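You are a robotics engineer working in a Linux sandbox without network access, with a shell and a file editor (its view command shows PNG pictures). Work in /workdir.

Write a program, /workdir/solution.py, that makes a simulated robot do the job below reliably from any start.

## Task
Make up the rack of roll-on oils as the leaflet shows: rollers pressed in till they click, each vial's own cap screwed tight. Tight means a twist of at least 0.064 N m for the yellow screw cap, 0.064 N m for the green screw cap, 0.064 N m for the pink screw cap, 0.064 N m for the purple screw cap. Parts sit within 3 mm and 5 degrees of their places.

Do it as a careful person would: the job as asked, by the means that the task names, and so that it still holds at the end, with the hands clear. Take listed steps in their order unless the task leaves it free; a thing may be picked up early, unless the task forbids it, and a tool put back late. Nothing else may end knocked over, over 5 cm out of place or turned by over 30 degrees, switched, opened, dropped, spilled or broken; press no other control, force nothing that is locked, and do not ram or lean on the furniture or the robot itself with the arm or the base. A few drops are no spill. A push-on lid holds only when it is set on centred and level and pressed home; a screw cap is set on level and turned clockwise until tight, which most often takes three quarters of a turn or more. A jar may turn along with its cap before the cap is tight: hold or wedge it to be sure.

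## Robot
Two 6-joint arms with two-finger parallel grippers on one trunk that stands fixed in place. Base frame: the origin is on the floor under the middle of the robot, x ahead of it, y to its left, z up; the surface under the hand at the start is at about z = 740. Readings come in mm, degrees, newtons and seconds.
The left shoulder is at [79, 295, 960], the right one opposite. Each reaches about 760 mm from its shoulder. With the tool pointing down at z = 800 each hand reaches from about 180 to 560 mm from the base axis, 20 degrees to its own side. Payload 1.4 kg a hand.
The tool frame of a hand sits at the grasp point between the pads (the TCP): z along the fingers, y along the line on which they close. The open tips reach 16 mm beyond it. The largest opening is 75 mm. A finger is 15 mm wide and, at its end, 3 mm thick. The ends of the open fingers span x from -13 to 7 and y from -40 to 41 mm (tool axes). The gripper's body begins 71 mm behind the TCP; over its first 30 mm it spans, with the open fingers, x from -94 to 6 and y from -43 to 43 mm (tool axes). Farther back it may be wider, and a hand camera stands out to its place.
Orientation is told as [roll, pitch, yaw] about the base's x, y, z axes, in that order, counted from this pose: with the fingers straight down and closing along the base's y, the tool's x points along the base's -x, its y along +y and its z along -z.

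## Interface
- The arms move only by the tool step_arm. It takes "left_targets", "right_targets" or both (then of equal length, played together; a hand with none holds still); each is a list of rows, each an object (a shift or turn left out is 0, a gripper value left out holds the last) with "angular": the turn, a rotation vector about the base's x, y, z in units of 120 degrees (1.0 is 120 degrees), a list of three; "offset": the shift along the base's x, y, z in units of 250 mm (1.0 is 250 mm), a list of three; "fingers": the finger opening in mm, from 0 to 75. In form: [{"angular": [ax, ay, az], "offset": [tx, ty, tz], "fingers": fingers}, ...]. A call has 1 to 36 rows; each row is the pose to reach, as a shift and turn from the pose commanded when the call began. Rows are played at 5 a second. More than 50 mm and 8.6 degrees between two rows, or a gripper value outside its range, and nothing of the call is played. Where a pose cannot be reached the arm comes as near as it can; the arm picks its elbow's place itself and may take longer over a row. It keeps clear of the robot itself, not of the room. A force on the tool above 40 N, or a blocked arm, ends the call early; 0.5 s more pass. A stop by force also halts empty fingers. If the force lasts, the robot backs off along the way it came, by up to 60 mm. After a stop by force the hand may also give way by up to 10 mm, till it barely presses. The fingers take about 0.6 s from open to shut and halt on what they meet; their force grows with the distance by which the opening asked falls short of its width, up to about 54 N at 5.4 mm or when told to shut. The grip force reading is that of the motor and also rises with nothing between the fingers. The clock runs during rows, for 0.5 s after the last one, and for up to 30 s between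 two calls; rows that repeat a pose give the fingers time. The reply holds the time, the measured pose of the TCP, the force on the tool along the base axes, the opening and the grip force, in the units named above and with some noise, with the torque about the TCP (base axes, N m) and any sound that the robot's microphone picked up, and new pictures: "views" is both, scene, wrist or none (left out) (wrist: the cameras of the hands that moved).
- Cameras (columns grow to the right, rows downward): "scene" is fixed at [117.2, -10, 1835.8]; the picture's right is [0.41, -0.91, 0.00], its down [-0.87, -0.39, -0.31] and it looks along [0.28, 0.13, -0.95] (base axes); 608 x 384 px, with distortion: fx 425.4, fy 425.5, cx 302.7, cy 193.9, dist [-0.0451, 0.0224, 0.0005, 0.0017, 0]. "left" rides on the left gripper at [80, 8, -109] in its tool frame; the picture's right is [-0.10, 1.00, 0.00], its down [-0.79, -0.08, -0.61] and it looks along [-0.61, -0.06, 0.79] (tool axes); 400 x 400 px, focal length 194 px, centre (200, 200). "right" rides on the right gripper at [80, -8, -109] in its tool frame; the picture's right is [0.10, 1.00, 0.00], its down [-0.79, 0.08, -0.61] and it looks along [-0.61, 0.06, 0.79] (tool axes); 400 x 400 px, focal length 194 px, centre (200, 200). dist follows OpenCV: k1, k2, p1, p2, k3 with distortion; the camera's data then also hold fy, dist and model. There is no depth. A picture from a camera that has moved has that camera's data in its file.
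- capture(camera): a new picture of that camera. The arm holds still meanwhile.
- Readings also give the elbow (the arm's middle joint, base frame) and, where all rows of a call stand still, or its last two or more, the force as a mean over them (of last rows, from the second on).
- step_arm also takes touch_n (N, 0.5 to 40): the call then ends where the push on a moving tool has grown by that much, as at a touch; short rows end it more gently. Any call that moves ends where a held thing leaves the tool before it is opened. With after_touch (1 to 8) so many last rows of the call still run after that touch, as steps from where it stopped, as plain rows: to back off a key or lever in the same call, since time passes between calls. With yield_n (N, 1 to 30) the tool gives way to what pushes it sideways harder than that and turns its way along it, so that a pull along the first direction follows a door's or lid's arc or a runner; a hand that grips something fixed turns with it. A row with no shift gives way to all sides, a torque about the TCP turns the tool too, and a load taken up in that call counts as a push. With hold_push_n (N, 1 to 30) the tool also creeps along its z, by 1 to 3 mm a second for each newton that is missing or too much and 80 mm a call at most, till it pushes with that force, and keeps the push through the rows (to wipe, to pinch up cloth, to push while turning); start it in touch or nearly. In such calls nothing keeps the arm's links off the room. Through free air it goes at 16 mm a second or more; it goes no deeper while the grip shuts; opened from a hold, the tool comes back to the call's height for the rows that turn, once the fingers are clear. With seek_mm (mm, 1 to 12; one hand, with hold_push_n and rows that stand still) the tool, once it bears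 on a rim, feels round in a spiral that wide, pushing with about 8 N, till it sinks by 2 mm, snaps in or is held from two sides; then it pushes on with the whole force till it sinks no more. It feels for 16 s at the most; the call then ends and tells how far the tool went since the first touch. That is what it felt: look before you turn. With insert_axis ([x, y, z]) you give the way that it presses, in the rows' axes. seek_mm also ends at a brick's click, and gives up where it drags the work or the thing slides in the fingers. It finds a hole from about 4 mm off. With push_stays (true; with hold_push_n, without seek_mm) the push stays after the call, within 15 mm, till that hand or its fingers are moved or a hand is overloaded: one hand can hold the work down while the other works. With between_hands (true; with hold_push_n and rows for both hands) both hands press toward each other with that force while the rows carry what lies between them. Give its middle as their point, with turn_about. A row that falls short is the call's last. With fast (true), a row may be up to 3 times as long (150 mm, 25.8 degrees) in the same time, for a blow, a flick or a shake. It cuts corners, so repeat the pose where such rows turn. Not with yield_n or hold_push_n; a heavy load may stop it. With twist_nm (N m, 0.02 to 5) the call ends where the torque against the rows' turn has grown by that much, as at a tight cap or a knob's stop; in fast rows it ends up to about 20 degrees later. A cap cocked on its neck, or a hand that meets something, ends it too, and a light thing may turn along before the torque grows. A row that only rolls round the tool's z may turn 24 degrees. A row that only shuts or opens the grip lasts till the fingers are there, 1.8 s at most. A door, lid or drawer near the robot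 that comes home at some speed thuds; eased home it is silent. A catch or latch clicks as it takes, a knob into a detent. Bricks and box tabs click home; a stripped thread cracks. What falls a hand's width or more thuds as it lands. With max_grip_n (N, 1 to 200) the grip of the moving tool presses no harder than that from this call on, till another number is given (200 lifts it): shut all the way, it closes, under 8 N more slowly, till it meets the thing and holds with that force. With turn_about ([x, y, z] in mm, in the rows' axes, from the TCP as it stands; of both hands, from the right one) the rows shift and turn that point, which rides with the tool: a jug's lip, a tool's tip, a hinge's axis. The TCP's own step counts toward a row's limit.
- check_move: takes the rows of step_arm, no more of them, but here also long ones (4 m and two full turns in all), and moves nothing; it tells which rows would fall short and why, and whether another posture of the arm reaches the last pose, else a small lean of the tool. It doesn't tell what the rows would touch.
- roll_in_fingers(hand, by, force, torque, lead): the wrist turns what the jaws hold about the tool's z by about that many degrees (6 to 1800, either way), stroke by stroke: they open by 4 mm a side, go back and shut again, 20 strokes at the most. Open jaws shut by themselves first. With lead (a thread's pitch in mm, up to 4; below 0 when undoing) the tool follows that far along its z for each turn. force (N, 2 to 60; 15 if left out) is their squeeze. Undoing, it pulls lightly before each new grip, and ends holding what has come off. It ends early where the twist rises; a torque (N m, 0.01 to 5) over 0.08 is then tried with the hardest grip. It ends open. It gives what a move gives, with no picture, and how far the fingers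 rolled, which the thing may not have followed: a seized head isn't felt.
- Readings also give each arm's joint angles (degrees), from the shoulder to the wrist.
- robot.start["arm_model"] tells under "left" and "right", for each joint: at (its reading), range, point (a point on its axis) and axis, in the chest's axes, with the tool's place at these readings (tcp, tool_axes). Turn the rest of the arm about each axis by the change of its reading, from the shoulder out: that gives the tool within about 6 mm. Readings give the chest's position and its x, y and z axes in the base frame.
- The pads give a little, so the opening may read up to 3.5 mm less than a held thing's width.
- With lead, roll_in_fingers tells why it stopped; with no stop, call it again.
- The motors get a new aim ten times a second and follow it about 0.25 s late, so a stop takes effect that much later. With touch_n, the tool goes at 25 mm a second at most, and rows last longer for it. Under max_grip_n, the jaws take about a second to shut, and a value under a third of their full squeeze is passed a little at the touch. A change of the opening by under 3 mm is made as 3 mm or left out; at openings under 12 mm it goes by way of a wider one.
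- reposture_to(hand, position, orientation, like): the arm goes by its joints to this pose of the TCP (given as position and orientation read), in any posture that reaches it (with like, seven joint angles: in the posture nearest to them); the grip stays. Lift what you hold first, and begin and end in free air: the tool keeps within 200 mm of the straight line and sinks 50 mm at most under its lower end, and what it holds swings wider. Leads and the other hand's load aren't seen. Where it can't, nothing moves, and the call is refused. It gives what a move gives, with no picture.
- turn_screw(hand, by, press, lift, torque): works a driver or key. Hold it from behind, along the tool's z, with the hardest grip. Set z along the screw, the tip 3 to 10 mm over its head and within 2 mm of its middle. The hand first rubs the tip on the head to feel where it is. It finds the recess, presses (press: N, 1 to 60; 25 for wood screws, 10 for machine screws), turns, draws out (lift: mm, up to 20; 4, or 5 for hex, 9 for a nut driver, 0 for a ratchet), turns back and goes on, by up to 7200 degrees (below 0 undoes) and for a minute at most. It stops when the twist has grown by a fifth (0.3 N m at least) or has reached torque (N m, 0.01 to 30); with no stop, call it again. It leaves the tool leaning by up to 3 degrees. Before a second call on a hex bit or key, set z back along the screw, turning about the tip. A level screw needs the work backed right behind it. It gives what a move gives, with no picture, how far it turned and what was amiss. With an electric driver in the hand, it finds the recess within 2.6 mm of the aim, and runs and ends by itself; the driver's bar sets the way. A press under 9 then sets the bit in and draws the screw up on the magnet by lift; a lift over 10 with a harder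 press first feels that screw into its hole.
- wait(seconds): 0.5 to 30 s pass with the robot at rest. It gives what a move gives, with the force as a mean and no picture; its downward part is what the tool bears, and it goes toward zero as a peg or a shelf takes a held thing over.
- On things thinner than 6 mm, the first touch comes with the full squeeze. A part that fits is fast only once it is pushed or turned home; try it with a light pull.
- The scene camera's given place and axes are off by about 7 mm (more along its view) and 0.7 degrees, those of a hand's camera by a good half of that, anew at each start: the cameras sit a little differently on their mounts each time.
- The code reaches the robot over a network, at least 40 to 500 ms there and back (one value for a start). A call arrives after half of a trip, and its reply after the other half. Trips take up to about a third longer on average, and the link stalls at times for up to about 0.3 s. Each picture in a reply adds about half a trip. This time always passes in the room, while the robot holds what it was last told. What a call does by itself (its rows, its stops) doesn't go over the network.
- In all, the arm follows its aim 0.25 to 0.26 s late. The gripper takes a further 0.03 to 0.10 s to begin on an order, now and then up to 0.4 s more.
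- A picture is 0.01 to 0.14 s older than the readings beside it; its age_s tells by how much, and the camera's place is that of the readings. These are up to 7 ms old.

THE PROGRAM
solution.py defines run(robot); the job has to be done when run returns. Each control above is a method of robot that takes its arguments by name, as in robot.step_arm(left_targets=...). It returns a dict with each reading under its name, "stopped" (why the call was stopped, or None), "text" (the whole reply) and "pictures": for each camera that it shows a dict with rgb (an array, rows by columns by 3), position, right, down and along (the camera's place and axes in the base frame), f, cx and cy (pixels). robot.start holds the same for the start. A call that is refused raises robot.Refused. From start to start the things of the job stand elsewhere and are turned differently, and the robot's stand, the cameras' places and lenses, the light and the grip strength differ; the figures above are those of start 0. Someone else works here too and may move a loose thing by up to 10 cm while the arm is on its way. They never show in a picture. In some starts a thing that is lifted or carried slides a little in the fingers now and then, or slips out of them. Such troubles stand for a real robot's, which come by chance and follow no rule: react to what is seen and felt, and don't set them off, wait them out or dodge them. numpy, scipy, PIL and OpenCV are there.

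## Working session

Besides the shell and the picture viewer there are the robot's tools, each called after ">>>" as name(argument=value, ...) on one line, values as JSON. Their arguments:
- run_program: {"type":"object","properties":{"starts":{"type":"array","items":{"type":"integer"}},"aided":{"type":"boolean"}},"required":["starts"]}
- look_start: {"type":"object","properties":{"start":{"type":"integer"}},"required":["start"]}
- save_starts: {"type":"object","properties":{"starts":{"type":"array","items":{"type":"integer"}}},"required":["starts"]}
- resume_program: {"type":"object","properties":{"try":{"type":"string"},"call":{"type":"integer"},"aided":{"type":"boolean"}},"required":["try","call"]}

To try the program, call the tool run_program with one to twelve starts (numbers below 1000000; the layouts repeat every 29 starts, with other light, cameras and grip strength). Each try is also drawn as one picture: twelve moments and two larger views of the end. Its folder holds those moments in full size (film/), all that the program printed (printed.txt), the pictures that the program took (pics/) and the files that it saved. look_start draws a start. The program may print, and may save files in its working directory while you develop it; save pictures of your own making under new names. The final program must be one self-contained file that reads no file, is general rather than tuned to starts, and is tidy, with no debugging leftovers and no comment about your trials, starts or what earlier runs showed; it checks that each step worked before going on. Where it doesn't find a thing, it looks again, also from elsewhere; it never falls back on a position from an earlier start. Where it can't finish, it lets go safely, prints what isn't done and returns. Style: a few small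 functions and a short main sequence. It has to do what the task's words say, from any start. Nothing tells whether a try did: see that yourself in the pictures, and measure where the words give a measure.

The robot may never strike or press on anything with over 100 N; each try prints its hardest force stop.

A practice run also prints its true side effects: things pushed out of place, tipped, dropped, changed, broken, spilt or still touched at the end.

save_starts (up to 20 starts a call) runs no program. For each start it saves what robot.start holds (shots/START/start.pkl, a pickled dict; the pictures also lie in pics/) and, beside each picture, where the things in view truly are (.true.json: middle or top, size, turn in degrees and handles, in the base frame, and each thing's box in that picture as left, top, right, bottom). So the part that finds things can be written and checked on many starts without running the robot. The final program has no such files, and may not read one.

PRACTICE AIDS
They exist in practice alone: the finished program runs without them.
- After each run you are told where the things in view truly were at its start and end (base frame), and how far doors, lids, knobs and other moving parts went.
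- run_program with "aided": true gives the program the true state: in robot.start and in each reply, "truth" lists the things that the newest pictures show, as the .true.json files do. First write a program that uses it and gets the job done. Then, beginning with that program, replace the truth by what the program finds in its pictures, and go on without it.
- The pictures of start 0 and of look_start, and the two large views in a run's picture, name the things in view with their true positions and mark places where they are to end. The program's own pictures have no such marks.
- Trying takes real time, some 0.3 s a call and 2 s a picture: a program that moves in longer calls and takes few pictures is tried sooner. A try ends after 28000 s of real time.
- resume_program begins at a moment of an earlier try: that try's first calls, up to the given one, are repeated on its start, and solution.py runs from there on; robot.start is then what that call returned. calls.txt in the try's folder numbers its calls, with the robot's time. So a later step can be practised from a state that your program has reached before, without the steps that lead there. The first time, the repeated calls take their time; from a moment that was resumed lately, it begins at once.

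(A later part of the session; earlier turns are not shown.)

```bash
cd /workdir/dev; cat src/65_parts.py src/68_plan.py
```

```text
# ---------------------------------------------------------------- finding the round parts

# Each kind's surface as turned stretches: their look, then radius and height at the start and at the end.
SURFACES = {'vial': (('oil', 0, 2, 12.5, 2), ('oil', 12.5, 2, 12.5, 30.5), ('band', 14.6, 30.5, 14.6, 52.5), ('oil', 12.5, 51, 0, 51)),
            'cap': (('dim', 0, 0, 10.5, 0), ('plain', 10.5, 0, 12.9, 0), ('plain', 12.9, 0, 12.9, 29), ('plain', 12.9, 29, 0, 29)),
            'roller': (('plain', 0, 0, 6.4, 0), ('plain', 6.6, 0, 6.6, 8), ('plain', 6.6, 8, 8.4, 8), ('plain', 8.4, 8, 8.4, 16.5),
                       ('plain', 8.4, 16.5, 5, 18.5), ('dim', 4.6, 18.5, 3.3, 20.7), ('dim', 3.3, 20.7, 0, 22))}
WIDEST = {'vial': (14.6, 30.5, 52.5), 'cap': (12.9, 0, 29), 'roller': (8.4, 8, 16.5)}

# What shows as edges on the opaque kinds: circles, by radius and height, and the flanks of cylinders.
RIMS = {'cap': ((10.2, 0), (12.8, 0), (12.8, 29)), 'roller': ((5.8, 0), (6.4, 8), (8.5, 8), (8.5, 17.2), (5, 18))}
FLANKS = {'cap': ((0, 29, 12.8),), 'roller': ((0.5, 8, 6.4), (8, 17.2, 8.5))}

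# How well pictures must agree with a part in the rack, with a loose part close by, and with one that is searched for.
IN_SEAT = {'vial': -0.3, 'cap': -0.2, 'roller': 0.1}
FAIR = {'vial': 0.1, 'cap': 0.15, 'roller': -0.1}
FOUND = {'vial': 0.55, 'cap': 0.5, 'roller': 0.4}
COLOUR_SHARE = 0.12

# The tilts at which each kind comes to rest, with the height of its middle above the ground.
LEANING_VIAL = ((40, 37.7), (55, 33.1), (70, 26.3))
RESTS = {'vial': ((0, 37), (90, 14.5)), 'cap': ((0, 14.5), (90, 13), (180, 14.5)),
         'roller': ((0, 11), (90, 8.4), (135, 9.2), (180, 11))}


@cache
def surface(kind, pitch):
    """Points on a kind's surface, their outward normals with the length of their area, and their looks."""
    points, normals, looks = [], [], []
    for look, *ends in SURFACES[kind]:
        start, end = np.reshape(ends, (2, 2))
        count = int(np.linalg.norm(end - start) / pitch) + 1
        outward, up = (end - start)[::-1] * (1, -1) / count
        for k in range(count):
            radius, z = start + (end - start) * (k + 0.5) / count
            around = carry(turn(z=137.5 * k), ring(int(2 * np.pi * radius / pitch) + 4))
            points.append(around * radius + UP * z)
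            normals.append((around * outward + UP * up) * 2 * np.pi * radius / len(around))
            looks += [look] * len(around)
    return np.concatenate(points).astype(np.float32), np.concatenate(normals).astype(np.float32), np.array(looks)


def in_view(kind, poses, picture, pitch):
    """For each pose and each point of a kind's surface: its pixel, and how many pixels it stands for."""
    points, normals, _ = surface(kind, pitch)
    radius, foot, top = WIDEST[kind]
    views = (inverse(poses) @ picture.camera).astype(np.float32)
    rays = views[:, None, :3, 3] - points
    seen = -rays @ views[:, :3, :3]
    depth = np.maximum(seen[..., 2], 20)
    pixels = seen[..., :2] * (FOCAL / depth[..., None]) + CENTRE
    share = (np.clip(points[:, 2], foot, top) - points[:, 2]) / (rays[..., 2] + 1e-6)
    hidden = (share > 0) & (np.hypot(*(points[:, :2] + share[..., None] * rays[..., :2]).T).T < radius)
    return pixels, np.maximum((rays * normals).sum(2), 0) * FOCAL ** 2 / depth ** 3 * ~hidden * sample(picture.free, pixels)


def agreement(part, poses, pictures, pitch, lenient=False, shifts=0):
    """For each pose: by how many pixels the pictures' colours speak for a part there, and how many it would cover."""
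    looks = surface(part.kind, pitch)[2]
    votes, area = np.zeros((2, len(poses)))
    for picture in pictures:
        pixels, weight = in_view(part.kind, poses, picture, pitch)
        pixels = pixels + shifts
        own = picture.layers[part.colour]
        layers = {**picture.layers, 'plain': own, 'dim': np.maximum(own, 0.8 * picture.layers['dark'])}
        shown = np.zeros_like(weight)
        for look in set(looks):
            shown[:, looks == look] = sample(layers[look], pixels[:, looks == look])
        if lenient and part.kind == 'vial':
            shown = np.maximum(shown, 0.75 * sample(np.maximum(layers['pale'], layers['glare']), pixels))
        area += weight.sum(1)
        votes += (weight * (2 * shown - 1)).sum(1)
    return votes, area


def outline(kind, views):
    """The edges that show from each view: their pixels, and their course as a complex number, in pixels."""
    eyes, around = views[:, None, :3, 3], ring(28)
    pieces = [(around * radius + UP * z, np.cross(UP, around) * radius * 2 * np.pi / 28) for radius, z in RIMS[kind]]
    for foot, top, radius in FLANKS[kind]:
        heights, step = np.linspace(foot + 1, top - 1, int(top - foot) // 2, retstep=True)
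        for sign in (1, -1):
            angle = np.arctan2(eyes[..., 1], eyes[..., 0]) + sign * np.arccos(radius / np.hypot(eyes[..., 0], eyes[..., 1]).clip(radius))
            pieces.append((np.dstack([np.cos(angle), np.sin(angle), 0 * angle]) * radius + heights[:, None] * UP, UP * step))
    points, steps = (np.concatenate(each, 1) for each in zip(*(np.broadcast_arrays(*piece, eyes)[:2] for piece in pieces)))
    x, y, z = (points + unit(eyes - points) * np.reshape((1, 3, 6, 11), (4, 1, 1, 1))).T
    hidden = np.any([(np.hypot(x, y) < radius - 0.1) & (z > foot + 0.05) & (z < top - 0.05) for foot, top, radius in FLANKS[kind]], (0, 3)).T
    pixels = project(views, points)
    return pixels, (project(views, points + 0.1 * steps) - pixels) @ (10, 10j) * ~hidden


def cap_end(views, picture, shifts):
    """For each view of a cap: above 0 if the end that faces it looks as it should. Only the closed end is evenly lit."""
    height = views[:, 2, 3] - LENGTH['cap'] / 2
    disc = np.concatenate([ring(12) * radius for radius in (3, 6, 8.5)]) + UP * LENGTH['cap'] * (height > 0)[:, None, None]
    pixels = project(views, disc) + shifts
    facing = (np.abs(height) - LENGTH['cap'] / 2) / np.linalg.norm(views[:, :3, 3], axis=1)
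    uneven = np.clip((sample(picture.light, pixels).std(1) - 0.09) / 0.025, -2, 1)
    return -np.sign(height) * uneven * ramp(facing, 0.15, 0.45) * sample(picture.clear, pixels).min(1)


def evidence(part, poses, pictures, slack=0.0):
    """For each pose: how much the pictures speak for a part there, and how much they could. Each may be off by the slack.

    The glass of a vial counts by its colours alone, the other kinds mostly by their edges."""
    if part.kind == 'vial':
        return np.array(agreement(part, poses, pictures, 1.2))
    total = np.zeros((2, len(poses)))
    for picture in pictures:
        views = inverse(poses) @ picture.camera
        pixels, courses = outline(part.kind, views)
        scale = FOCAL / np.linalg.norm(views[0, :3, 3])
        shifts = 0.8 * combinations(*[np.arange(-int(slack * scale / 0.8), int(slack * scale / 0.8) + 1)] * 2)
        lengths = np.abs(courses) * sample(picture.clear, pixels)
        doubled = -np.exp(2j * np.angle(courses)) * lengths
        votes = np.einsum('pskc,cpk->ps', sample(picture.edges, pixels[:, None] + shifts[:, None]), [doubled.real, doubled.imag])
        best = shifts[votes.argmax(1), None]
        total += votes.max(1) - 0.55 * lengths.sum(1), lengths.sum(1)
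        total += COLOUR_SHARE * np.array(agreement(part, poses, [picture], WIDEST[part.kind][0] / 5, shifts=best))
        if part.kind == 'cap' and slack:
            total[0] += 20 * scale * cap_end(views, picture, best)
    return total


def likeness(part, pictures, slack=4):
    """How much the pictures look like a part at its pose: up to about 1 if it is there, down to -1 if not."""
    poses, pictures = part.pose[None], best_views(pictures, part.middle, 5)
    votes, most = np.ravel(agreement(part, poses, pictures, 1.8, lenient=True) if part.kind == 'vial' else evidence(part, poses, pictures, slack))
    return (votes - 10) / (most + 10)


def band_colours(vial, pictures):
    """The share of a vial's band that shows each colour."""
    counts, area, band = np.zeros(len(COLOURS)), 30.0, surface('vial', 1.0)[2] == 'band'
    for picture in best_views(pictures, vial.middle, 8):
        pixels, weight = (each[0, band] for each in in_view('vial', vial.pose[None], picture, 1.0))
        counts += [weight @ sample(picture.layers[colour], pixels) for colour in COLOURS]
        area += weight.sum()
    return counts / area


def resting(room, kind, rest, places):
    """The poses of a part at rest, with its middle and heading at places."""
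    (tilt, height), poses = rest, np.zeros((len(places), 4, 4))
    cos, sin = np.cos(np.radians(places[:, 2])), np.sin(np.radians(places[:, 2]))
    poses[:, 0, 0], poses[:, 0, 1], poses[:, 1, 0], poses[:, 1, 1], poses[:, 2, 2], poses[:, 3, 3] = cos, -sin, sin, cos, 1, 1
    poses[:, :2, 3], poses[:, 2, 3] = places[:, :2], room.ground(places, WIDEST[kind][0]) + height
    return poses @ turn(y=tilt) @ shift(z=-LENGTH[kind] / 2)


def climb(score, start, steps, rounds):
    """Seeks the highest score near start, with ever shorter steps."""
    best, moves = np.array(start, float), combinations(*[(0, -step, step) if step else (0,) for step in steps])
    for _ in range(4 * rounds):
        k = np.argmax(score(best + moves))
        best += moves[k]
        if k == 0:
            moves, rounds = moves / 2, rounds - 1
        if rounds == 0:
            break
    return best


def best_views(pictures, point, count):
    """The pictures that show a point largest."""
    shown = [p for p in pictures if sample(p.clear, project(p.camera, point + 12 * ring(6))).mean() > 0.6]
    return sorted(shown, key=lambda p: np.linalg.norm(p.camera[:3, 3] - point))[:count]


def fit_colours(room, part, rest, spot, pictures):
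    """The middle and heading, near a spot, at which the colours speak most for a part at one of its rests."""
    turns = rest[0] % 180 > 0

    def score(places):
        return agreement(part, resting(room, part.kind, rest, places), pictures, WIDEST[part.kind][0] / 3.2)[0]

    places = combinations((-8, 0, 8), (-8, 0, 8), range(0, 360 if turns else 1, 20)) + (*spot[:2], 0)
    places[:, :2] -= 4.5 * turns * np.c_[np.cos(np.radians(places[:, 2])), np.sin(np.radians(places[:, 2]))]
    return climb(score, places[np.argmax(score(places))], (4, 4, 10 * turns), 2 if turns else 4)


def fit_vial(room, vial, spot, pictures):
    pitch, found = WIDEST['vial'][0] / 8, []
    for rest in RESTS['vial'] + (LEANING_VIAL if room.from_leaflet(np.r_[spot[:2], 790][None])[0] < 85 else ()):
        def score(places):
            return agreement(vial, resting(room, 'vial', rest, places), pictures, pitch)[0]

        rough, turns = fit_colours(room, vial, rest, spot, pictures), rest[0] > 0
        found += [resting(room, 'vial', rest, climb(score, rough + (0, 0, flip), (1.6, 1.6, 8 * turns), 4)[None])[0]
                  for flip in (0, 180)[:1 + turns]]
    votes, area = agreement(vial, np.array(found), pictures, pitch)
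    return found[np.argmax(votes / (area + 1) ** 0.7)]


def fit_at_rest(room, part, spot, pictures):
    """The pose at rest near a spot that the pictures speak for most."""
    pictures = best_views(pictures, spot, 6)
    if part.kind == 'vial':
        return fit_vial(room, part, spot, pictures)
    x, y, _ = fit_colours(room, part, RESTS[part.kind][0], spot, pictures)
    poses = np.concatenate([resting(room, part.kind, rest, combinations(x, y, range(0, 360 if rest[0] % 180 else 1, 12)))
                            for rest in RESTS[part.kind]])
    return poses[np.argmax(evidence(part, poses, pictures, 5.5)[0])]


def settle(part, pose, pictures):
    """A pose at rest, shifted and turned about the vertical to where the pictures speak for it most."""
    middle = carry(pose, UP * LENGTH[part.kind] / 2)

    def poses(moves):
        return np.array([shift(x, y) @ about(middle, turn(z=angle)) @ pose for x, y, angle in moves])

    def score(moves):
        return evidence(part, poses(moves), pictures)[0]

    near = combinations(*[(0,) if part.kind == 'vial' else np.arange(-6.4, 6.5, 0.8)] * 2, (0,))
    return poses([climb(score, near[np.argmax(score(near))], (0.8, 0.8, 4 * (abs(pose[2, 2]) < 0.99)), 3)])[0]


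def has_slid(part, hold, picture):
    """Whether a held part shows farther out along the fingers than where it was taken."""
    slides = np.arange(-6, 22, 0.75)
    votes, most = evidence(part, picture.tool @ np.array([shift(z=slide) for slide in slides]) @ hold, [picture])
    return votes[slides > 5].max() > votes[slides < 4].max() + 0.2 * (most.mean() + 10)


def apart(room, part, pictures):
    """The pictures without what could be taken for a part: the base, the leaflet and other parts of like colour."""
    bodies = [room.corners('base')]
    if part.kind != 'vial':
        reach = LEAFLET_HALF_WIDTH + 5
        bodies.append(carry(room.leaflet @ shift(0, -3, TABLE_Z) @ turn(x=-LEAFLET_LEAN), box_corners((-reach, reach), (0,), (0, 120))))
    bodies += [carry(other.pose, other.skin()) for other in room.parts if other is not part and other.pose is not None
               and (other.colour == part.colour or 'vial' in (part.kind, other.kind))]
    return [picture.without(bodies) for picture in pictures]


def search_part(room, part, pictures):
    """A part's pose anywhere on the table, or None."""
    def blurred(image, width):
        return cv2.GaussianBlur(image, (0, 0), width / CELL)

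    places = np.dstack([GRID, np.full(GRID.shape[:2], 760)]).reshape(-1, 3)
    near_board = (np.abs(carry(inverse(room.calibration.box('board')), places)[:, :2]) < (490, 330)).all(1)
    pictures, radius = apart(room, part, pictures), WIDEST[part.kind][0]
    layer, levels = ('oil', (760, 785)) if part.kind == 'vial' else (part.colour, (758,))
    heat = np.max([blurred(image, 0.6 * radius) - blurred(image, 2 * radius) for image in (mosaic(pictures, z, layer) for z in levels)], 0)
    heat *= (near_board & (room.from_leaflet(places) > 0) & (places[:, 0] > TABLE_FRONT)).reshape(heat.shape)
    best = (FOUND[part.kind], None)
    for _ in range(3):
        spot, peak = places[np.argmax(heat)], heat.max()
        heat[np.linalg.norm(GRID - spot[:2], axis=-1) < 25] = 0
        found = replace(part, pose=settle(part, fit_at_rest(room, part, spot, pictures), best_views(pictures, spot, 3)))
        if not room.is_taken(part, found.pose):
            best = max(best, (likeness(found, pictures) + peak, found.pose), key=lambda fit: fit[0])
        if best[0] > FOUND[part.kind] + 0.3:
            break
    return best[1]
# ---------------------------------------------------------------- planning grips

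MOVE_COST, SWEEP_STEP = 4.0, 6
WIDTH = {'vial': 29.0, 'roller': 16.8, 'cap': 25.8, 'plate': 25.5, 'base': 56.0}
SPARE = {'vial': 14.0, 'roller': 12.0, 'cap': 13.0, 'plate': 24.5, 'base': 19.0}

# Where the fingers may hold each kind: the height on its axis, how far that lies from their ends and from their
# front, and the cost of that choice.
HOLDS = {'vial': ((50, 13, 8, 0), (44, 9, 8, 1)), 'roller': ((15.5, 4, 8, 0), (14, 3, 5, 2)),
         'cap': ((19, 11, 8, 0), (16, 7, 7, 1)), 'plate': ((14, 7, 8, 0),), 'base': ((20, 9, 8, 0),)}


@dataclass
class Grip:
    """A way to hold a part. A loose grip takes it round its middle, however it lies."""
    hold: np.ndarray
    opening: float
    lean: float
    cost: float
    loose: bool = False

    def frame(self, part):
        """What hold places in the tool's frame."""
        return shift(*part.middle) if self.loose else part.pose


def holding(height, depth, inset, lean):
    return shift(FINGER_FRONT - inset, 0, PAD_END - depth) @ inverse(tool_pose((0, 0, height), 0, lean))


def grips(kind):
    """The ways to hold a kind: the plate by its middle bridge, the others across their middle."""
    leans = range(0, 46, 5) if kind in BOXES else (*range(-50, 61, 5), *range(70, 141, 10), *range(-140, -59, 10))
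    across = turn(z=90 if kind == 'plate' else 0)
    return [Grip(holding(height, depth, inset, lean) @ across, WIDTH[kind] + SPARE[kind], lean, cost)
            for lean in leans for height, depth, inset, cost in HOLDS[kind]]


def loose_grips(part):
    """The ways to take a part with the fingers' lowest corner: right below its middle, or higher up if it stands."""
    width, stands, ways = WIDTH[part.kind], part.pose[2, 2] > 0.99, []
    opening = width + SPARE[part.kind] if stands else min(np.hypot(width, LENGTH[part.kind]) + 9, 75)
    for lean in (*range(0, 40, 5), *np.arange(40, 61, 1.25)):
        for share, cost in ((0.85, 0), (0.65, 1), (0.45, 3), (0.2, 6)):
            depth = share * width / 2 / (np.cos(np.radians(lean)) + np.sin(np.radians(lean)))
            ways.append(Grip(holding(5.5 * stands, depth, np.clip(depth, 4, 8), lean), opening, lean, cost, True))
    return ways


def tool_costs(room, side, tools, opening, but, slack=0):
    """How awkward each pose of the tool is; infinite where it is out of reach or where the hand meets something."""
    leeway = np.minimum(*(room.calibration.leeway(side, shift(z=up) @ tools) for up in (0, HOVER)))
    costs = np.where((leeway > 3 - slack) & (tools[:, 2, 2] < -0.4), 8 * (np.maximum(18 - leeway, 0) / 15) ** 2, np.inf)
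    tried = np.isfinite(costs)
    ground, things = room.gaps(tools[tried], hand_skin(opening, side), but)
    joints = backward(side, tools[tried])
    costs[tried] += (np.where((ground > -max(slack, 1.5)) & (things > 2), 10 * ramp(ground, 3, -3) ** 2.5 + 8 * ramp(things, 12, 2) ** 2, np.inf)
                     + (joints[:, 5] / 100) ** 2 + ((joints[:, 4] - 90) / 60) ** 2 + (tools[tried][:, 2, 1] / 0.25) ** 2)
    return costs


def best_tools(room, side, part, frame, ways, but=()):
    """For each way to hold a part in a frame: the best pose of the tool round the frame's axis, and its cost."""
    spins = np.array([turn(z=angle) for angle in ((0, 180) if part.kind in BOXES else np.arange(0, 360, 7.5))])
    tools = frame @ spins @ inverse(np.array([way.hold for way in ways]))[:, None]
    in_block = ('block',) * int(room.ground(frame[None, :3, 3])[0] == BLOCK_FLOOR_Z)
    costs = tool_costs(room, side, tools.reshape(-1, 4, 4), ways[0].opening, (part, part.kind, *in_block, *but), 3 * ways[0].loose)
    costs = costs.reshape(len(ways), len(spins))
    return tools[np.arange(len(ways)), costs.argmin(1)], costs.min(1)


def grip_costs(room, part, frame, ways, but=()):
    """The cost of each way to hold a part in a frame, for each arm."""
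    return np.array([best_tools(room, side, part, frame, ways, but)[1] + [way.cost / 2 for way in ways] for side in HAND])


def free_spots(room, part, count):
    """Level places within easy reach of both arms that lie well away from other things and from each other."""
    spots = combinations(range(300, 561, 20), range(-240, 241, 20), (BOARD_Z + 10,))
    level = np.ptp([room.ground(spots + LENGTH[part.kind] * 0.8 * way) for way in ring(8)], axis=0) == 0
    merit = np.minimum(room.from_things(spots, (part,)), 90) - 0.15 * np.linalg.norm(spots - (330, 0, 760), axis=1) - 999 * ~level
    chosen = []
    for _ in range(count):
        chosen.append(spots[np.argmax(merit)])
        merit[np.linalg.norm(spots - chosen[-1], axis=1) < 90] = -999
    return np.array(chosen) * (1, 1, 0)


def routes(room, part, goal, but, ways):
    """Places to take a part to, and the whole cost of reaching a goal by way of each place, arm and first grip.

    The last move starts upright. Where that needs it, the part is stood up on a free spot, or first laid down there."""
    last = np.array([((way.lean - 10) / 11) ** 2 + 2 * way.cost if 0 <= way.lean <= 45 else np.inf for way in ways])
    places, tables = [goal], [grip_costs(room, part, goal, ways, but) + last]
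    start = grip_costs(room, part, part.pose, ways)
    for tier in range(1 if part.kind in BOXES else 3):
        if tier:
            spots = free_spots(room, part, 4 // tier)
            spots = np.concatenate([spots + UP * heading for heading in range(0, 360 if tier == 2 else 1, 45)])
            places += list(resting(room, part.kind, RESTS[part.kind][tier - 1], spots))
            tables += [grip_costs(room, part, pose, ways) for pose in places[len(tables):]]
        links = (np.array([start, *tables[1:]])[:, None] + np.array(tables)) + MOVE_COST
        links[[pose[2, 2] < 0.99 for pose in (part.pose, *places[1:])], 0] = np.inf
        links[0, 1:][[np.abs((place - part.pose)[:3, 2:] * (60, 1)).max() < 20 for place in places[1:]]] = np.inf
        onward = np.r_[0, np.full(len(places) - 1, np.inf)]
        for _ in range(3):
            onward[1:] = (links[1:].min((2, 3)) + onward).min(1)
        total = links[0] + onward[:, None, None]
        if total.min() < MOVE_COST * (tier + 2.2):
            break
    return places, total


def hauls(room, part, ways):
    """Free spots to bring a part to as it lies, and the cost of each spot, arm and loose grip."""
    spots = free_spots(room, part, 3)
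    above = part.middle[2] - room.ground(part.middle[None], WIDTH[part.kind] / 2)[0]
    places = [shift(x, y, z + above) for (x, y, _), z in zip(spots, room.ground(spots))]
    return places, grip_costs(room, part, shift(*part.middle), ways) + np.array([grip_costs(room, part, place, ways) for place in places])


def next_move(room, part, goal, but, boldness):
    """The arm, the grip and the place of the first move on the way to a goal. Boldness lets costlier ones have a turn."""
    ways = grips(part.kind)
    places, total = routes(room, part, goal, but, ways)
    if not np.isfinite(total.min()) and part.kind not in BOXES:
        ways = loose_grips(part)
        places, total = hauls(room, part, ways)
    if not np.isfinite(total.min()):
        raise Trouble(f'there is no way to grip the {part.name}')
    whim = np.random.default_rng(boldness).random(total.shape) * min(boldness, 4)
    place, side, way = np.unravel_index(np.argmin(total + whim), total.shape)
    return list(HAND)[side], ways[way], places[place]


def next_view(room, part, side, taken):
    """The arm and the pose of its tool for a close look at a part, from a side that the pictures taken lack."""
    rays = unit(combinations((-0.45, 0, 0.45), (-0.2, -0.55), (1,)))
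    spots = (rays[:, None] * np.array([120, 145, 175, 215, 260, 320])[:, None]).reshape(-1, 3)
    best = (-np.inf, None, None)
    for hand in HAND:
        axes = np.array([tool_pose((0, 0, 0), heading, lean) for heading, lean in combinations(range(-150, 151, 25), (-25, -5, 15, 35))])
        tools = np.repeat(axes, len(spots), 0)
        tools[:, :3, 3] = part.middle - (carry(camera_mount(hand), spots) @ axes[:, :3, :3].transpose(0, 2, 1)).reshape(-1, 3)
        tools = tools[room.calibration.leeway(hand, tools) > 8]
        sights = (tools @ camera_mount(hand))[:, :3, 3] - part.middle
        way = unit(sights)
        roomy = np.minimum(*room.gaps(tools, hand_skin(75, hand))) > 25
        nearest = np.max([way @ unit(picture.camera[:3, 3] - part.middle) for picture in taken] + [np.full(len(way), 0.6)], 0)
        merit = (np.minimum(np.abs(way @ part.pose[:3, 2]), 0.6) - 4 * np.maximum(nearest, 0.7) - np.linalg.norm(sights, axis=1) / 120
                 + 0.25 * (hand == side) - np.abs(backward(hand, tools)[:, 5]) / 400 - 20 * np.maximum(0.5 - way[:, 2], 0))
        merit[~(room.in_sight(part, part.middle + sights) & roomy)] = -np.inf
        if len(merit) and merit.max() > best[0]:
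            best = merit.max(), hand, tools[np.argmax(merit)]
    if best[1] is None:
        raise Trouble(f'there is no way to look at the {part.name}')
    return best[1:]


def best_sweep(room, part, force, but):
    """The arm and the poses of its tool on a long clockwise turn round a part in the rack, fit to bear down with a force."""
    height, depth, inset, _ = HOLDS[part.kind][0]
    spins, best = np.array([turn(z=angle) for angle in np.arange(270, -270, -SWEEP_STEP)]), (-np.inf, None, None)
    for side in HAND:
        for lean in range(0, 36, 5):
            hold = holding(height, depth, inset, lean)
            tools = shift(*part.pose[:3, 3]) @ spins @ inverse(hold)
            good = np.isfinite(tool_costs(room, side, tools, WIDTH[part.kind] + SPARE[part.kind], (part, *but)))
            good[good] = room.calibration.leeway(side, tools[good]) > 7
            lack = np.zeros(len(tools))
            for k in np.flatnonzero(good):
                aim = bearing_down(room.calibration, side, tools[k], force, hold[:3, 3])
                good[k] = np.minimum(aim - JOINT_LOW, JOINT_HIGH - aim).min() > 3
                lack[k] = max(force - yielding(side, tools[k], hold[:3, 3])[1], 0)
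            sixth = np.nan_to_num(backward(side, tools)[:, 5])
            for run in np.split(np.arange(len(good)), np.flatnonzero(np.diff(good) | (np.abs(np.diff(sixth)) > 30)) + 1):
                spare = max(len(run) - 190 // SWEEP_STEP, 0) // 2
                run = run[spare:len(run) - spare]
                merit = len(run) * SWEEP_STEP - 3 * lean - 8 * lack[run].mean()
                if good[run[0]] and len(run) > 4 and merit > best[0]:
                    best = merit, side, tools[run]
    if best[1] is None:
        raise Trouble(f'there is no way to grip the {part.name} in the rack')
    return best[1:]
```

```bash
cd /workdir/dev; cat src/70_job.py
```

```text
# ---------------------------------------------------------------- hands at work

SURVEY = {LEFT: ((340, 440, -30, -15), (500, 440, -90, -15), (500, 260, -120, -15), (500, 150, -25, 25),
                 (500, 80, 90, -15), (500, 200, 90, -15), (500, 380, 120, -15)),
          RIGHT: ((420, -380, -90, -15), (420, -140, -90, -15), (340, -20, 0, 0), (500, -280, 0, 25),
                  (500, -320, 90, -15), (540, -260, 120, -15), (500, -140, 120, -15))}
SURVEY_CHANGES = ((0, 0, 0, 0), (-50, 50, 15, 25), (-50, -50, 15, -25))
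SQUEEZE = {'vial': 25, 'roller': 30, 'cap': 20, 'plate': 30, 'base': 25}
PECKS = [np.zeros(3), *2.5 * ring(6)[[0, 3, 1, 4, 2, 5]], *4.5 * ring(4)]


@dataclass
class Load:
    """A part in an arm's fingers: its pose in the tool's frame, the tool's pose when it was taken, and the seat that it is in."""
    arm: Arm
    part: Part
    grip: Grip
    hold: np.ndarray
    origin: np.ndarray
    seat: np.ndarray = None


def in_place(box, pictures, with_ends=True):
    """Whether pictures have shown a box's sides and ends where they are thought to be."""
    sides, ends = sum(picture.support[box] for picture in pictures)
    return sides >= 15 and (ends >= 5 or not with_ends)


class Bench:
    """Both arms and what they know of the room."""

    def __init__(self, robot):
        self.calibration = Calibration()
        self.room = Room(self.calibration)
        self.arms = {side: Arm(robot, side, self.calibration) for side in HAND}
        self.refused, self.load, self.busy, self.failures, self.unsure = robot.Refused, None, None, 0, True

    # ------------------------------------------------------------ going and looking

    def park(self, arm):
        if np.linalg.norm(forward(arm.side, arm.aim)[0][:3, 3] - PARKED[arm.side][:3, 3]) > 70:
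            self.travel(arm, PARKED[arm.side], 75)

    def go(self, arm, pose, fingers=None):
        self.park(self.arms[-arm.side])
        self.busy = arm.side
        self.travel(arm, pose, fingers)

    def travel(self, arm, pose, fingers):
        """Takes the tool to a pose through free air, over the things on the way."""
        start, end = arm.aim, self.calibration.readings(arm.side, pose)
        skin, but = hand_skin(max(arm.opening, fingers or 0), arm.side), ()
        if self.load and self.load.arm is arm:
            skin, but = np.concatenate([skin, carry(self.load.hold, self.load.part.skin())]), (self.load.part,)
        best = None
        for lift in (0, 3, 6, 9, 13, 18):
            raised = np.array([0, -lift, 0, 0, 0, 0])
            path = joint_path(arm.side, [start, start + raised, end + raised, end] if lift else [start, end])
            tools = np.array([self.calibration.tool(arm.side, q) for q in [start, *joint_path(arm.side, [start, *path], 10)]])
            gaps = np.minimum(*self.room.gaps(tools, skin, but))
            steps = np.arange(len(gaps))
            shortfall = (np.minimum(22, np.minimum(gaps[0] - 3 + steps, gaps[-1] - 3 + steps[::-1])) - gaps).max()
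            if best is None or shortfall < best[0]:
                best = shortfall, path
            if shortfall <= 0:
                break
        arm.play(arm.paced(best[1]) + best[1][-1:], fingers)

    def viewpoint(self, arm, tool):
        """A pose farther off than hovering over a tool's pose, where the open hand has room."""
        views = np.array([shift(z=HOVER + up) @ tool @ shift(z=-back) for up, back in ((70, 0), (45, 35), (25, 45), (25, 0), (0, 0))])
        gaps = np.minimum(*self.room.gaps(views, hand_skin(75, arm.side)))
        leeway = self.calibration.leeway(arm.side, views)
        return views[np.argmax(np.minimum(gaps, 15) + np.minimum(leeway, 10) - 99 * (leeway < 3))]

    def look(self, arm, box=None):
        """Takes a picture and learns from it; a box that is named is measured anew."""
        for name in self.calibration.boxes - {'board'}:
            self.calibration.loosen(name, (3, 3, 1) if name == box else (0.5, 0.5, 0.2))
        picture = arm.picture()
        picture.support = self.calibration.learn(picture, [*self.calibration.boxes] + ['tool'] * (arm.opening > 70), (9, 4, 2))
        self.room.follow_base()
        if self.load:
            self.check_load(picture)
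        return picture

    def look_round(self, part):
        """Close pictures of a part from three sides."""
        pictures, side = [], self.busy
        for _ in range(3):
            side, tool = next_view(self.room, part, side, pictures)
            self.go(self.arms[side], tool, 75)
            pictures.append(self.look(self.arms[side]))
        return pictures

    def close_in(self, arm, at_base, heights, fingers=None):
        """Comes down over a pose that goes with the base, measuring the base on the way."""
        pictures = []
        for height in heights:
            self.go(arm, shift(z=height) @ at_base(), fingers)
            pictures.append(self.look(arm, 'base'))
            if len(pictures) == 1 and not in_place('base', pictures):
                self.go(arm, self.viewpoint(arm, shift(z=height - HOVER) @ at_base()))
                pictures.append(self.look(arm, 'base'))
            if not in_place('base', pictures, not self.calibration.plate_seated):
                raise Trouble('the base is no longer where it was')

    def tour(self, change):
        """Pictures of the whole table from both hands' cameras."""
        pictures = []
        for side, arm in self.arms.items():
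            for x, y, heading, lean in SURVEY[side]:
                pose = tool_pose(np.add((x, y, 930), change[:3]), heading + change[3], lean)
                if self.calibration.leeway(side, pose) > 1:
                    self.go(arm, pose, 75)
                    pictures.append(arm.picture())
        return pictures

    def find_boxes(self, pictures):
        if 'board' not in self.calibration.boxes:
            for side in HAND:
                self.calibration.find_fingers([picture for picture in pictures if picture.side == side])
            self.calibration.find_board(pictures)
        for picture in pictures:
            self.calibration.place(picture, 8)
        for name in ('base', 'block') if self.calibration.plate_seated else ('base', 'block', 'plate'):
            self.calibration.set_box(name, search_box(self.calibration, name, pictures)[0])
        for picture in pictures:
            self.calibration.learn(picture, [*self.calibration.boxes, 'tool'], (8, 4, 2))
        self.room.leaflet = search_leaflet(pictures)

    def survey(self):
        """Finds all that is not in the rack yet. What is missing is looked for again from elsewhere."""
        room, pictures = self.room, []
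        for count in range(len(SURVEY_CHANGES)):
            fresh = self.tour(SURVEY_CHANGES[(count + self.failures // 2) % len(SURVEY_CHANGES)])
            self.find_boxes(fresh)
            room.follow_base()
            pictures = fresh + pictures[:len(fresh)]
            for part in room.loose():
                part.pose = None
            for part in room.loose():
                part.pose = search_part(room, part, pictures)
            if all(part.pose is not None for part in room.loose()):
                break
        vials = room.loose('vial')
        shares = [dict(zip(COLOURS, np.zeros(4) if vial.pose is None else band_colours(vial, apart(room, vial, pictures))))
                  for vial in vials]
        order = max(permutations(vial.colour for vial in vials), key=lambda order: sum(map(dict.get, shares, order)))
        for vial, colour in zip(vials, order):
            vial.colour = colour

    def sees(self, camera, part):
        """Whether a camera has a part in its picture, with nothing in between."""
        return np.abs(project(camera, part.middle[None]) - CENTRE).max() < 190 and self.room.in_sight(part, camera[None, :3, 3])[0]

    def locate(self, part, pictures):
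        """Measures a part's pose in close pictures."""
        if part.kind in BOXES:
            if not in_place(part.kind, pictures[-1:], part.kind == 'plate'):
                raise Trouble(f'the {part.name} is no longer where it was')
            part.pose = self.room.box_part(part.kind).pose
            return
        pictures = apart(self.room, part, [picture for picture in pictures if self.sees(picture.camera, part)] or pictures)
        pose = settle(part, fit_at_rest(self.room, part, part.middle, pictures), pictures[-2:])
        if likeness(replace(part, pose=pose), pictures[-1:]) < FAIR[part.kind] or self.room.is_taken(part, pose):
            raise Trouble(f'the {part.name} is no longer where it was')
        part.pose = pose
        if part.kind == 'vial':
            shares = band_colours(part, pictures)
            if shares.max() > 0.05 + shares[COLOURS.index(part.colour)]:
                raise Trouble(f'the {part.name} has another colour')

    def review(self, part, seat):
        """Looks from three sides whether a part is in a seat, and takes note of that."""
        part.seat = seat
        self.room.follow_base()
        if likeness(part, self.look_round(part), 2) < IN_SEAT[part.kind]:
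            part.seat = part.pose = None

    # ------------------------------------------------------------ taking and putting

    def tool_for(self, arm, part, frame, grip, but=()):
        tools, costs = best_tools(self.room, arm.side, part, frame, [grip], but)
        return tools[0] if np.isfinite(costs[0]) else None

    def approach(self, part, seat, but, boldness):
        """Plans a part's next move and hovers over it, planning anew if it lies otherwise than thought."""
        round_about, near, hidden = [], [], False
        for _ in range(6):
            if (hidden or part.pose[2, 2] < 0.99) and not round_about:
                round_about, near = self.look_round(part), []
                self.locate(part, round_about)
            goal = self.calibration.box('base') @ seat
            side, grip, place = next_move(self.room, part, goal, but, boldness)
            arm, planned = self.arms[side], part.pose
            tool = self.tool_for(arm, part, grip.frame(part), grip)
            hidden = part.kind not in BOXES and not self.sees(shift(z=HOVER) @ tool @ camera_mount(side), part)
            if hidden and not round_about:
                continue
            for far in (True, False):
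                self.go(arm, self.viewpoint(arm, tool) if far else shift(z=HOVER) @ tool, 75 if far else grip.opening)
                near = [*near[-2:], self.look(arm, part.kind)]
                self.locate(part, round_about + near)
                before, tool = tool, self.tool_for(arm, part, grip.frame(part), grip)
                if tool is None or part.pose[:3, 2] @ planned[:3, 2] < 0.9 or np.linalg.norm((tool - before)[:3, 3]) > 25:
                    break
            else:
                return arm, grip, tool, None if place is goal else place
        raise Trouble(f'it stays unclear how the {part.name} lies')

    def pick(self, arm, part, grip, tool):
        arm.slide(shift(z=HOVER - 5) @ tool)
        if arm.ease(tool) > 3.5:
            raise Trouble(f'the fingers met something on their way to the {part.name}')
        arm.grip(0, SQUEEZE[part.kind], 6)
        low, high = (WIDTH[part.kind] - 6, grip.opening - 6) if grip.loose else (WIDTH[part.kind] - 3.5, WIDTH[part.kind] + 1.5)
        if not low < arm.opening < high:
            raise Trouble(f'the fingers did not close on the {part.name}')
        off = inverse(arm.tool) @ tool
        kept = shift(off[0, 3], 0, off[2, 3]) @ turn(y=turn_between(np.eye(4), off)[1])
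        hold = kept @ (inverse(tool) @ part.pose if grip.loose else grip.hold)
        self.load = Load(arm, part, replace(grip, hold=kept @ grip.hold), hold, arm.tool)
        self.calibration.boxes.discard(part.kind)
        arm.rise(12)
        self.check_load(arm.picture())

    def check_load(self, picture):
        """Makes sure that the load sits in the fingers as it was taken."""
        arm, part = self.load.arm, self.load.part
        if arm.opening < WIDTH[part.kind] - 6 or part.kind not in BOXES and has_slid(part, self.load.hold, picture):
            raise Trouble(f'the {part.name} has slid in the fingers')

    def release(self):
        arm, part = self.load.arm, self.load.part
        part.pose, part.seat, self.load = arm.tool @ self.load.hold, self.load.seat, None
        arm.grip(arm.opening + min(SPARE[part.kind], 13))
        arm.rise()

    def confirm(self, arm, part):
        """Makes sure that a part that was left in the rack is there."""
        if likeness(part, [self.look(arm, 'base')], 2) < IN_SEAT[part.kind]:
            self.review(part, part.seat)
        if part.seat is None:
            raise Trouble(f'the {part.name} is not in its place')

    def tool_at(self, place, but=()):
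        """The tool's pose that has the load at a place."""
        return best_tools(self.room, self.load.arm.side, self.load.part, place, [self.load.grip], but)[0][0]

    def put_down(self, tool):
        arm = self.load.arm
        self.go(arm, shift(z=HOVER) @ tool)
        arm.ease(shift(z=-1) @ tool)
        self.release()

    def fetch(self, part, seat, but):
        """Takes a part up in a grip that suits its seat, after standing it up or bringing it nearer if need be."""
        for count in range(7):
            arm, grip, tool, place = self.approach(part, seat, but, max(self.failures + count // 2 - 1, 0))
            self.pick(arm, part, grip, tool)
            if place is None:
                return arm
            self.put_down(self.tool_at(place))
        raise Trouble(f'the {part.name} does not stand up')

    def hover(self, seat, but, entry):
        """Brings the load over its seat, measuring where the base is. Gives the tool's pose at the seat."""
        def at_seat():
            return self.tool_at(self.calibration.box('base') @ seat, but)

        self.close_in(self.load.arm, at_seat, (entry + 35, entry + 6))
        return at_seat()

    def lower_in(self, seat, but, entry, depth, limit):
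        """Lowers the load from above the rim, here and there round about, till it sinks in. Gives the tool's pose at the seat."""
        arm, tool = self.load.arm, self.hover(seat, but, entry)
        for peck in PECKS:
            arm.ease(shift(*peck + UP * entry) @ tool, 4)
            if arm.ease(shift(*peck + UP * depth) @ tool, 2) < limit:
                self.load.seat = seat
                return shift(*peck) @ tool
            arm.slide(shift(*peck + UP * entry) @ tool, 4)
        raise Trouble(f'the {self.load.part.name} does not go in')

    def take_hold(self, part, force, but):
        """Sets the open fingers round a part in the rack. Gives the arm and the poses of a clockwise turn."""
        side, sweep = best_sweep(self.room, part, force, but)
        arm, planned = self.arms[side], part.pose
        self.close_in(arm, lambda: shift(*(part.pose - planned)[:3, 3]) @ sweep[0], (HOVER, 22), WIDTH[part.kind] + SPARE[part.kind])
        sweep = shift(*(part.pose - planned)[:3, 3]) @ sweep
        if arm.ease(sweep[0], 4) > 4:
            raise Trouble(f'the fingers met something on their way to the {part.name}')
        return arm, sweep

    def let_go(self):
        """After trouble: eases off, leaves a load in its seat or puts it back where it was taken, and lifts the hands clear."""
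        for arm in self.arms.values():
            with suppress(Trouble):
                arm.play(list(np.linspace(arm.aim, arm.q, 5)))
            mine = self.load is not None and self.load.arm is arm
            if mine and (self.load.seat is not None or arm.opening < 8):
                self.load.part.seat, self.load, mine = self.load.seat, None, False
            with suppress(Trouble):
                if not mine:
                    arm.grip(max(arm.opening, 20) + 12)
                if arm.tool[2, 3] < 900:
                    arm.rise()
            arm.reposture(forward(arm.side, arm.q)[0])
        if self.load:
            self.put_down(self.load.origin)

    def retire(self):
        """Brings both hands clear and empty."""
        for _ in range(3):
            with suppress(Trouble, self.refused):
                if self.unsure:
                    self.let_go()
                self.unsure = True
                for arm in self.arms.values():
                    self.park(arm)
                return
```

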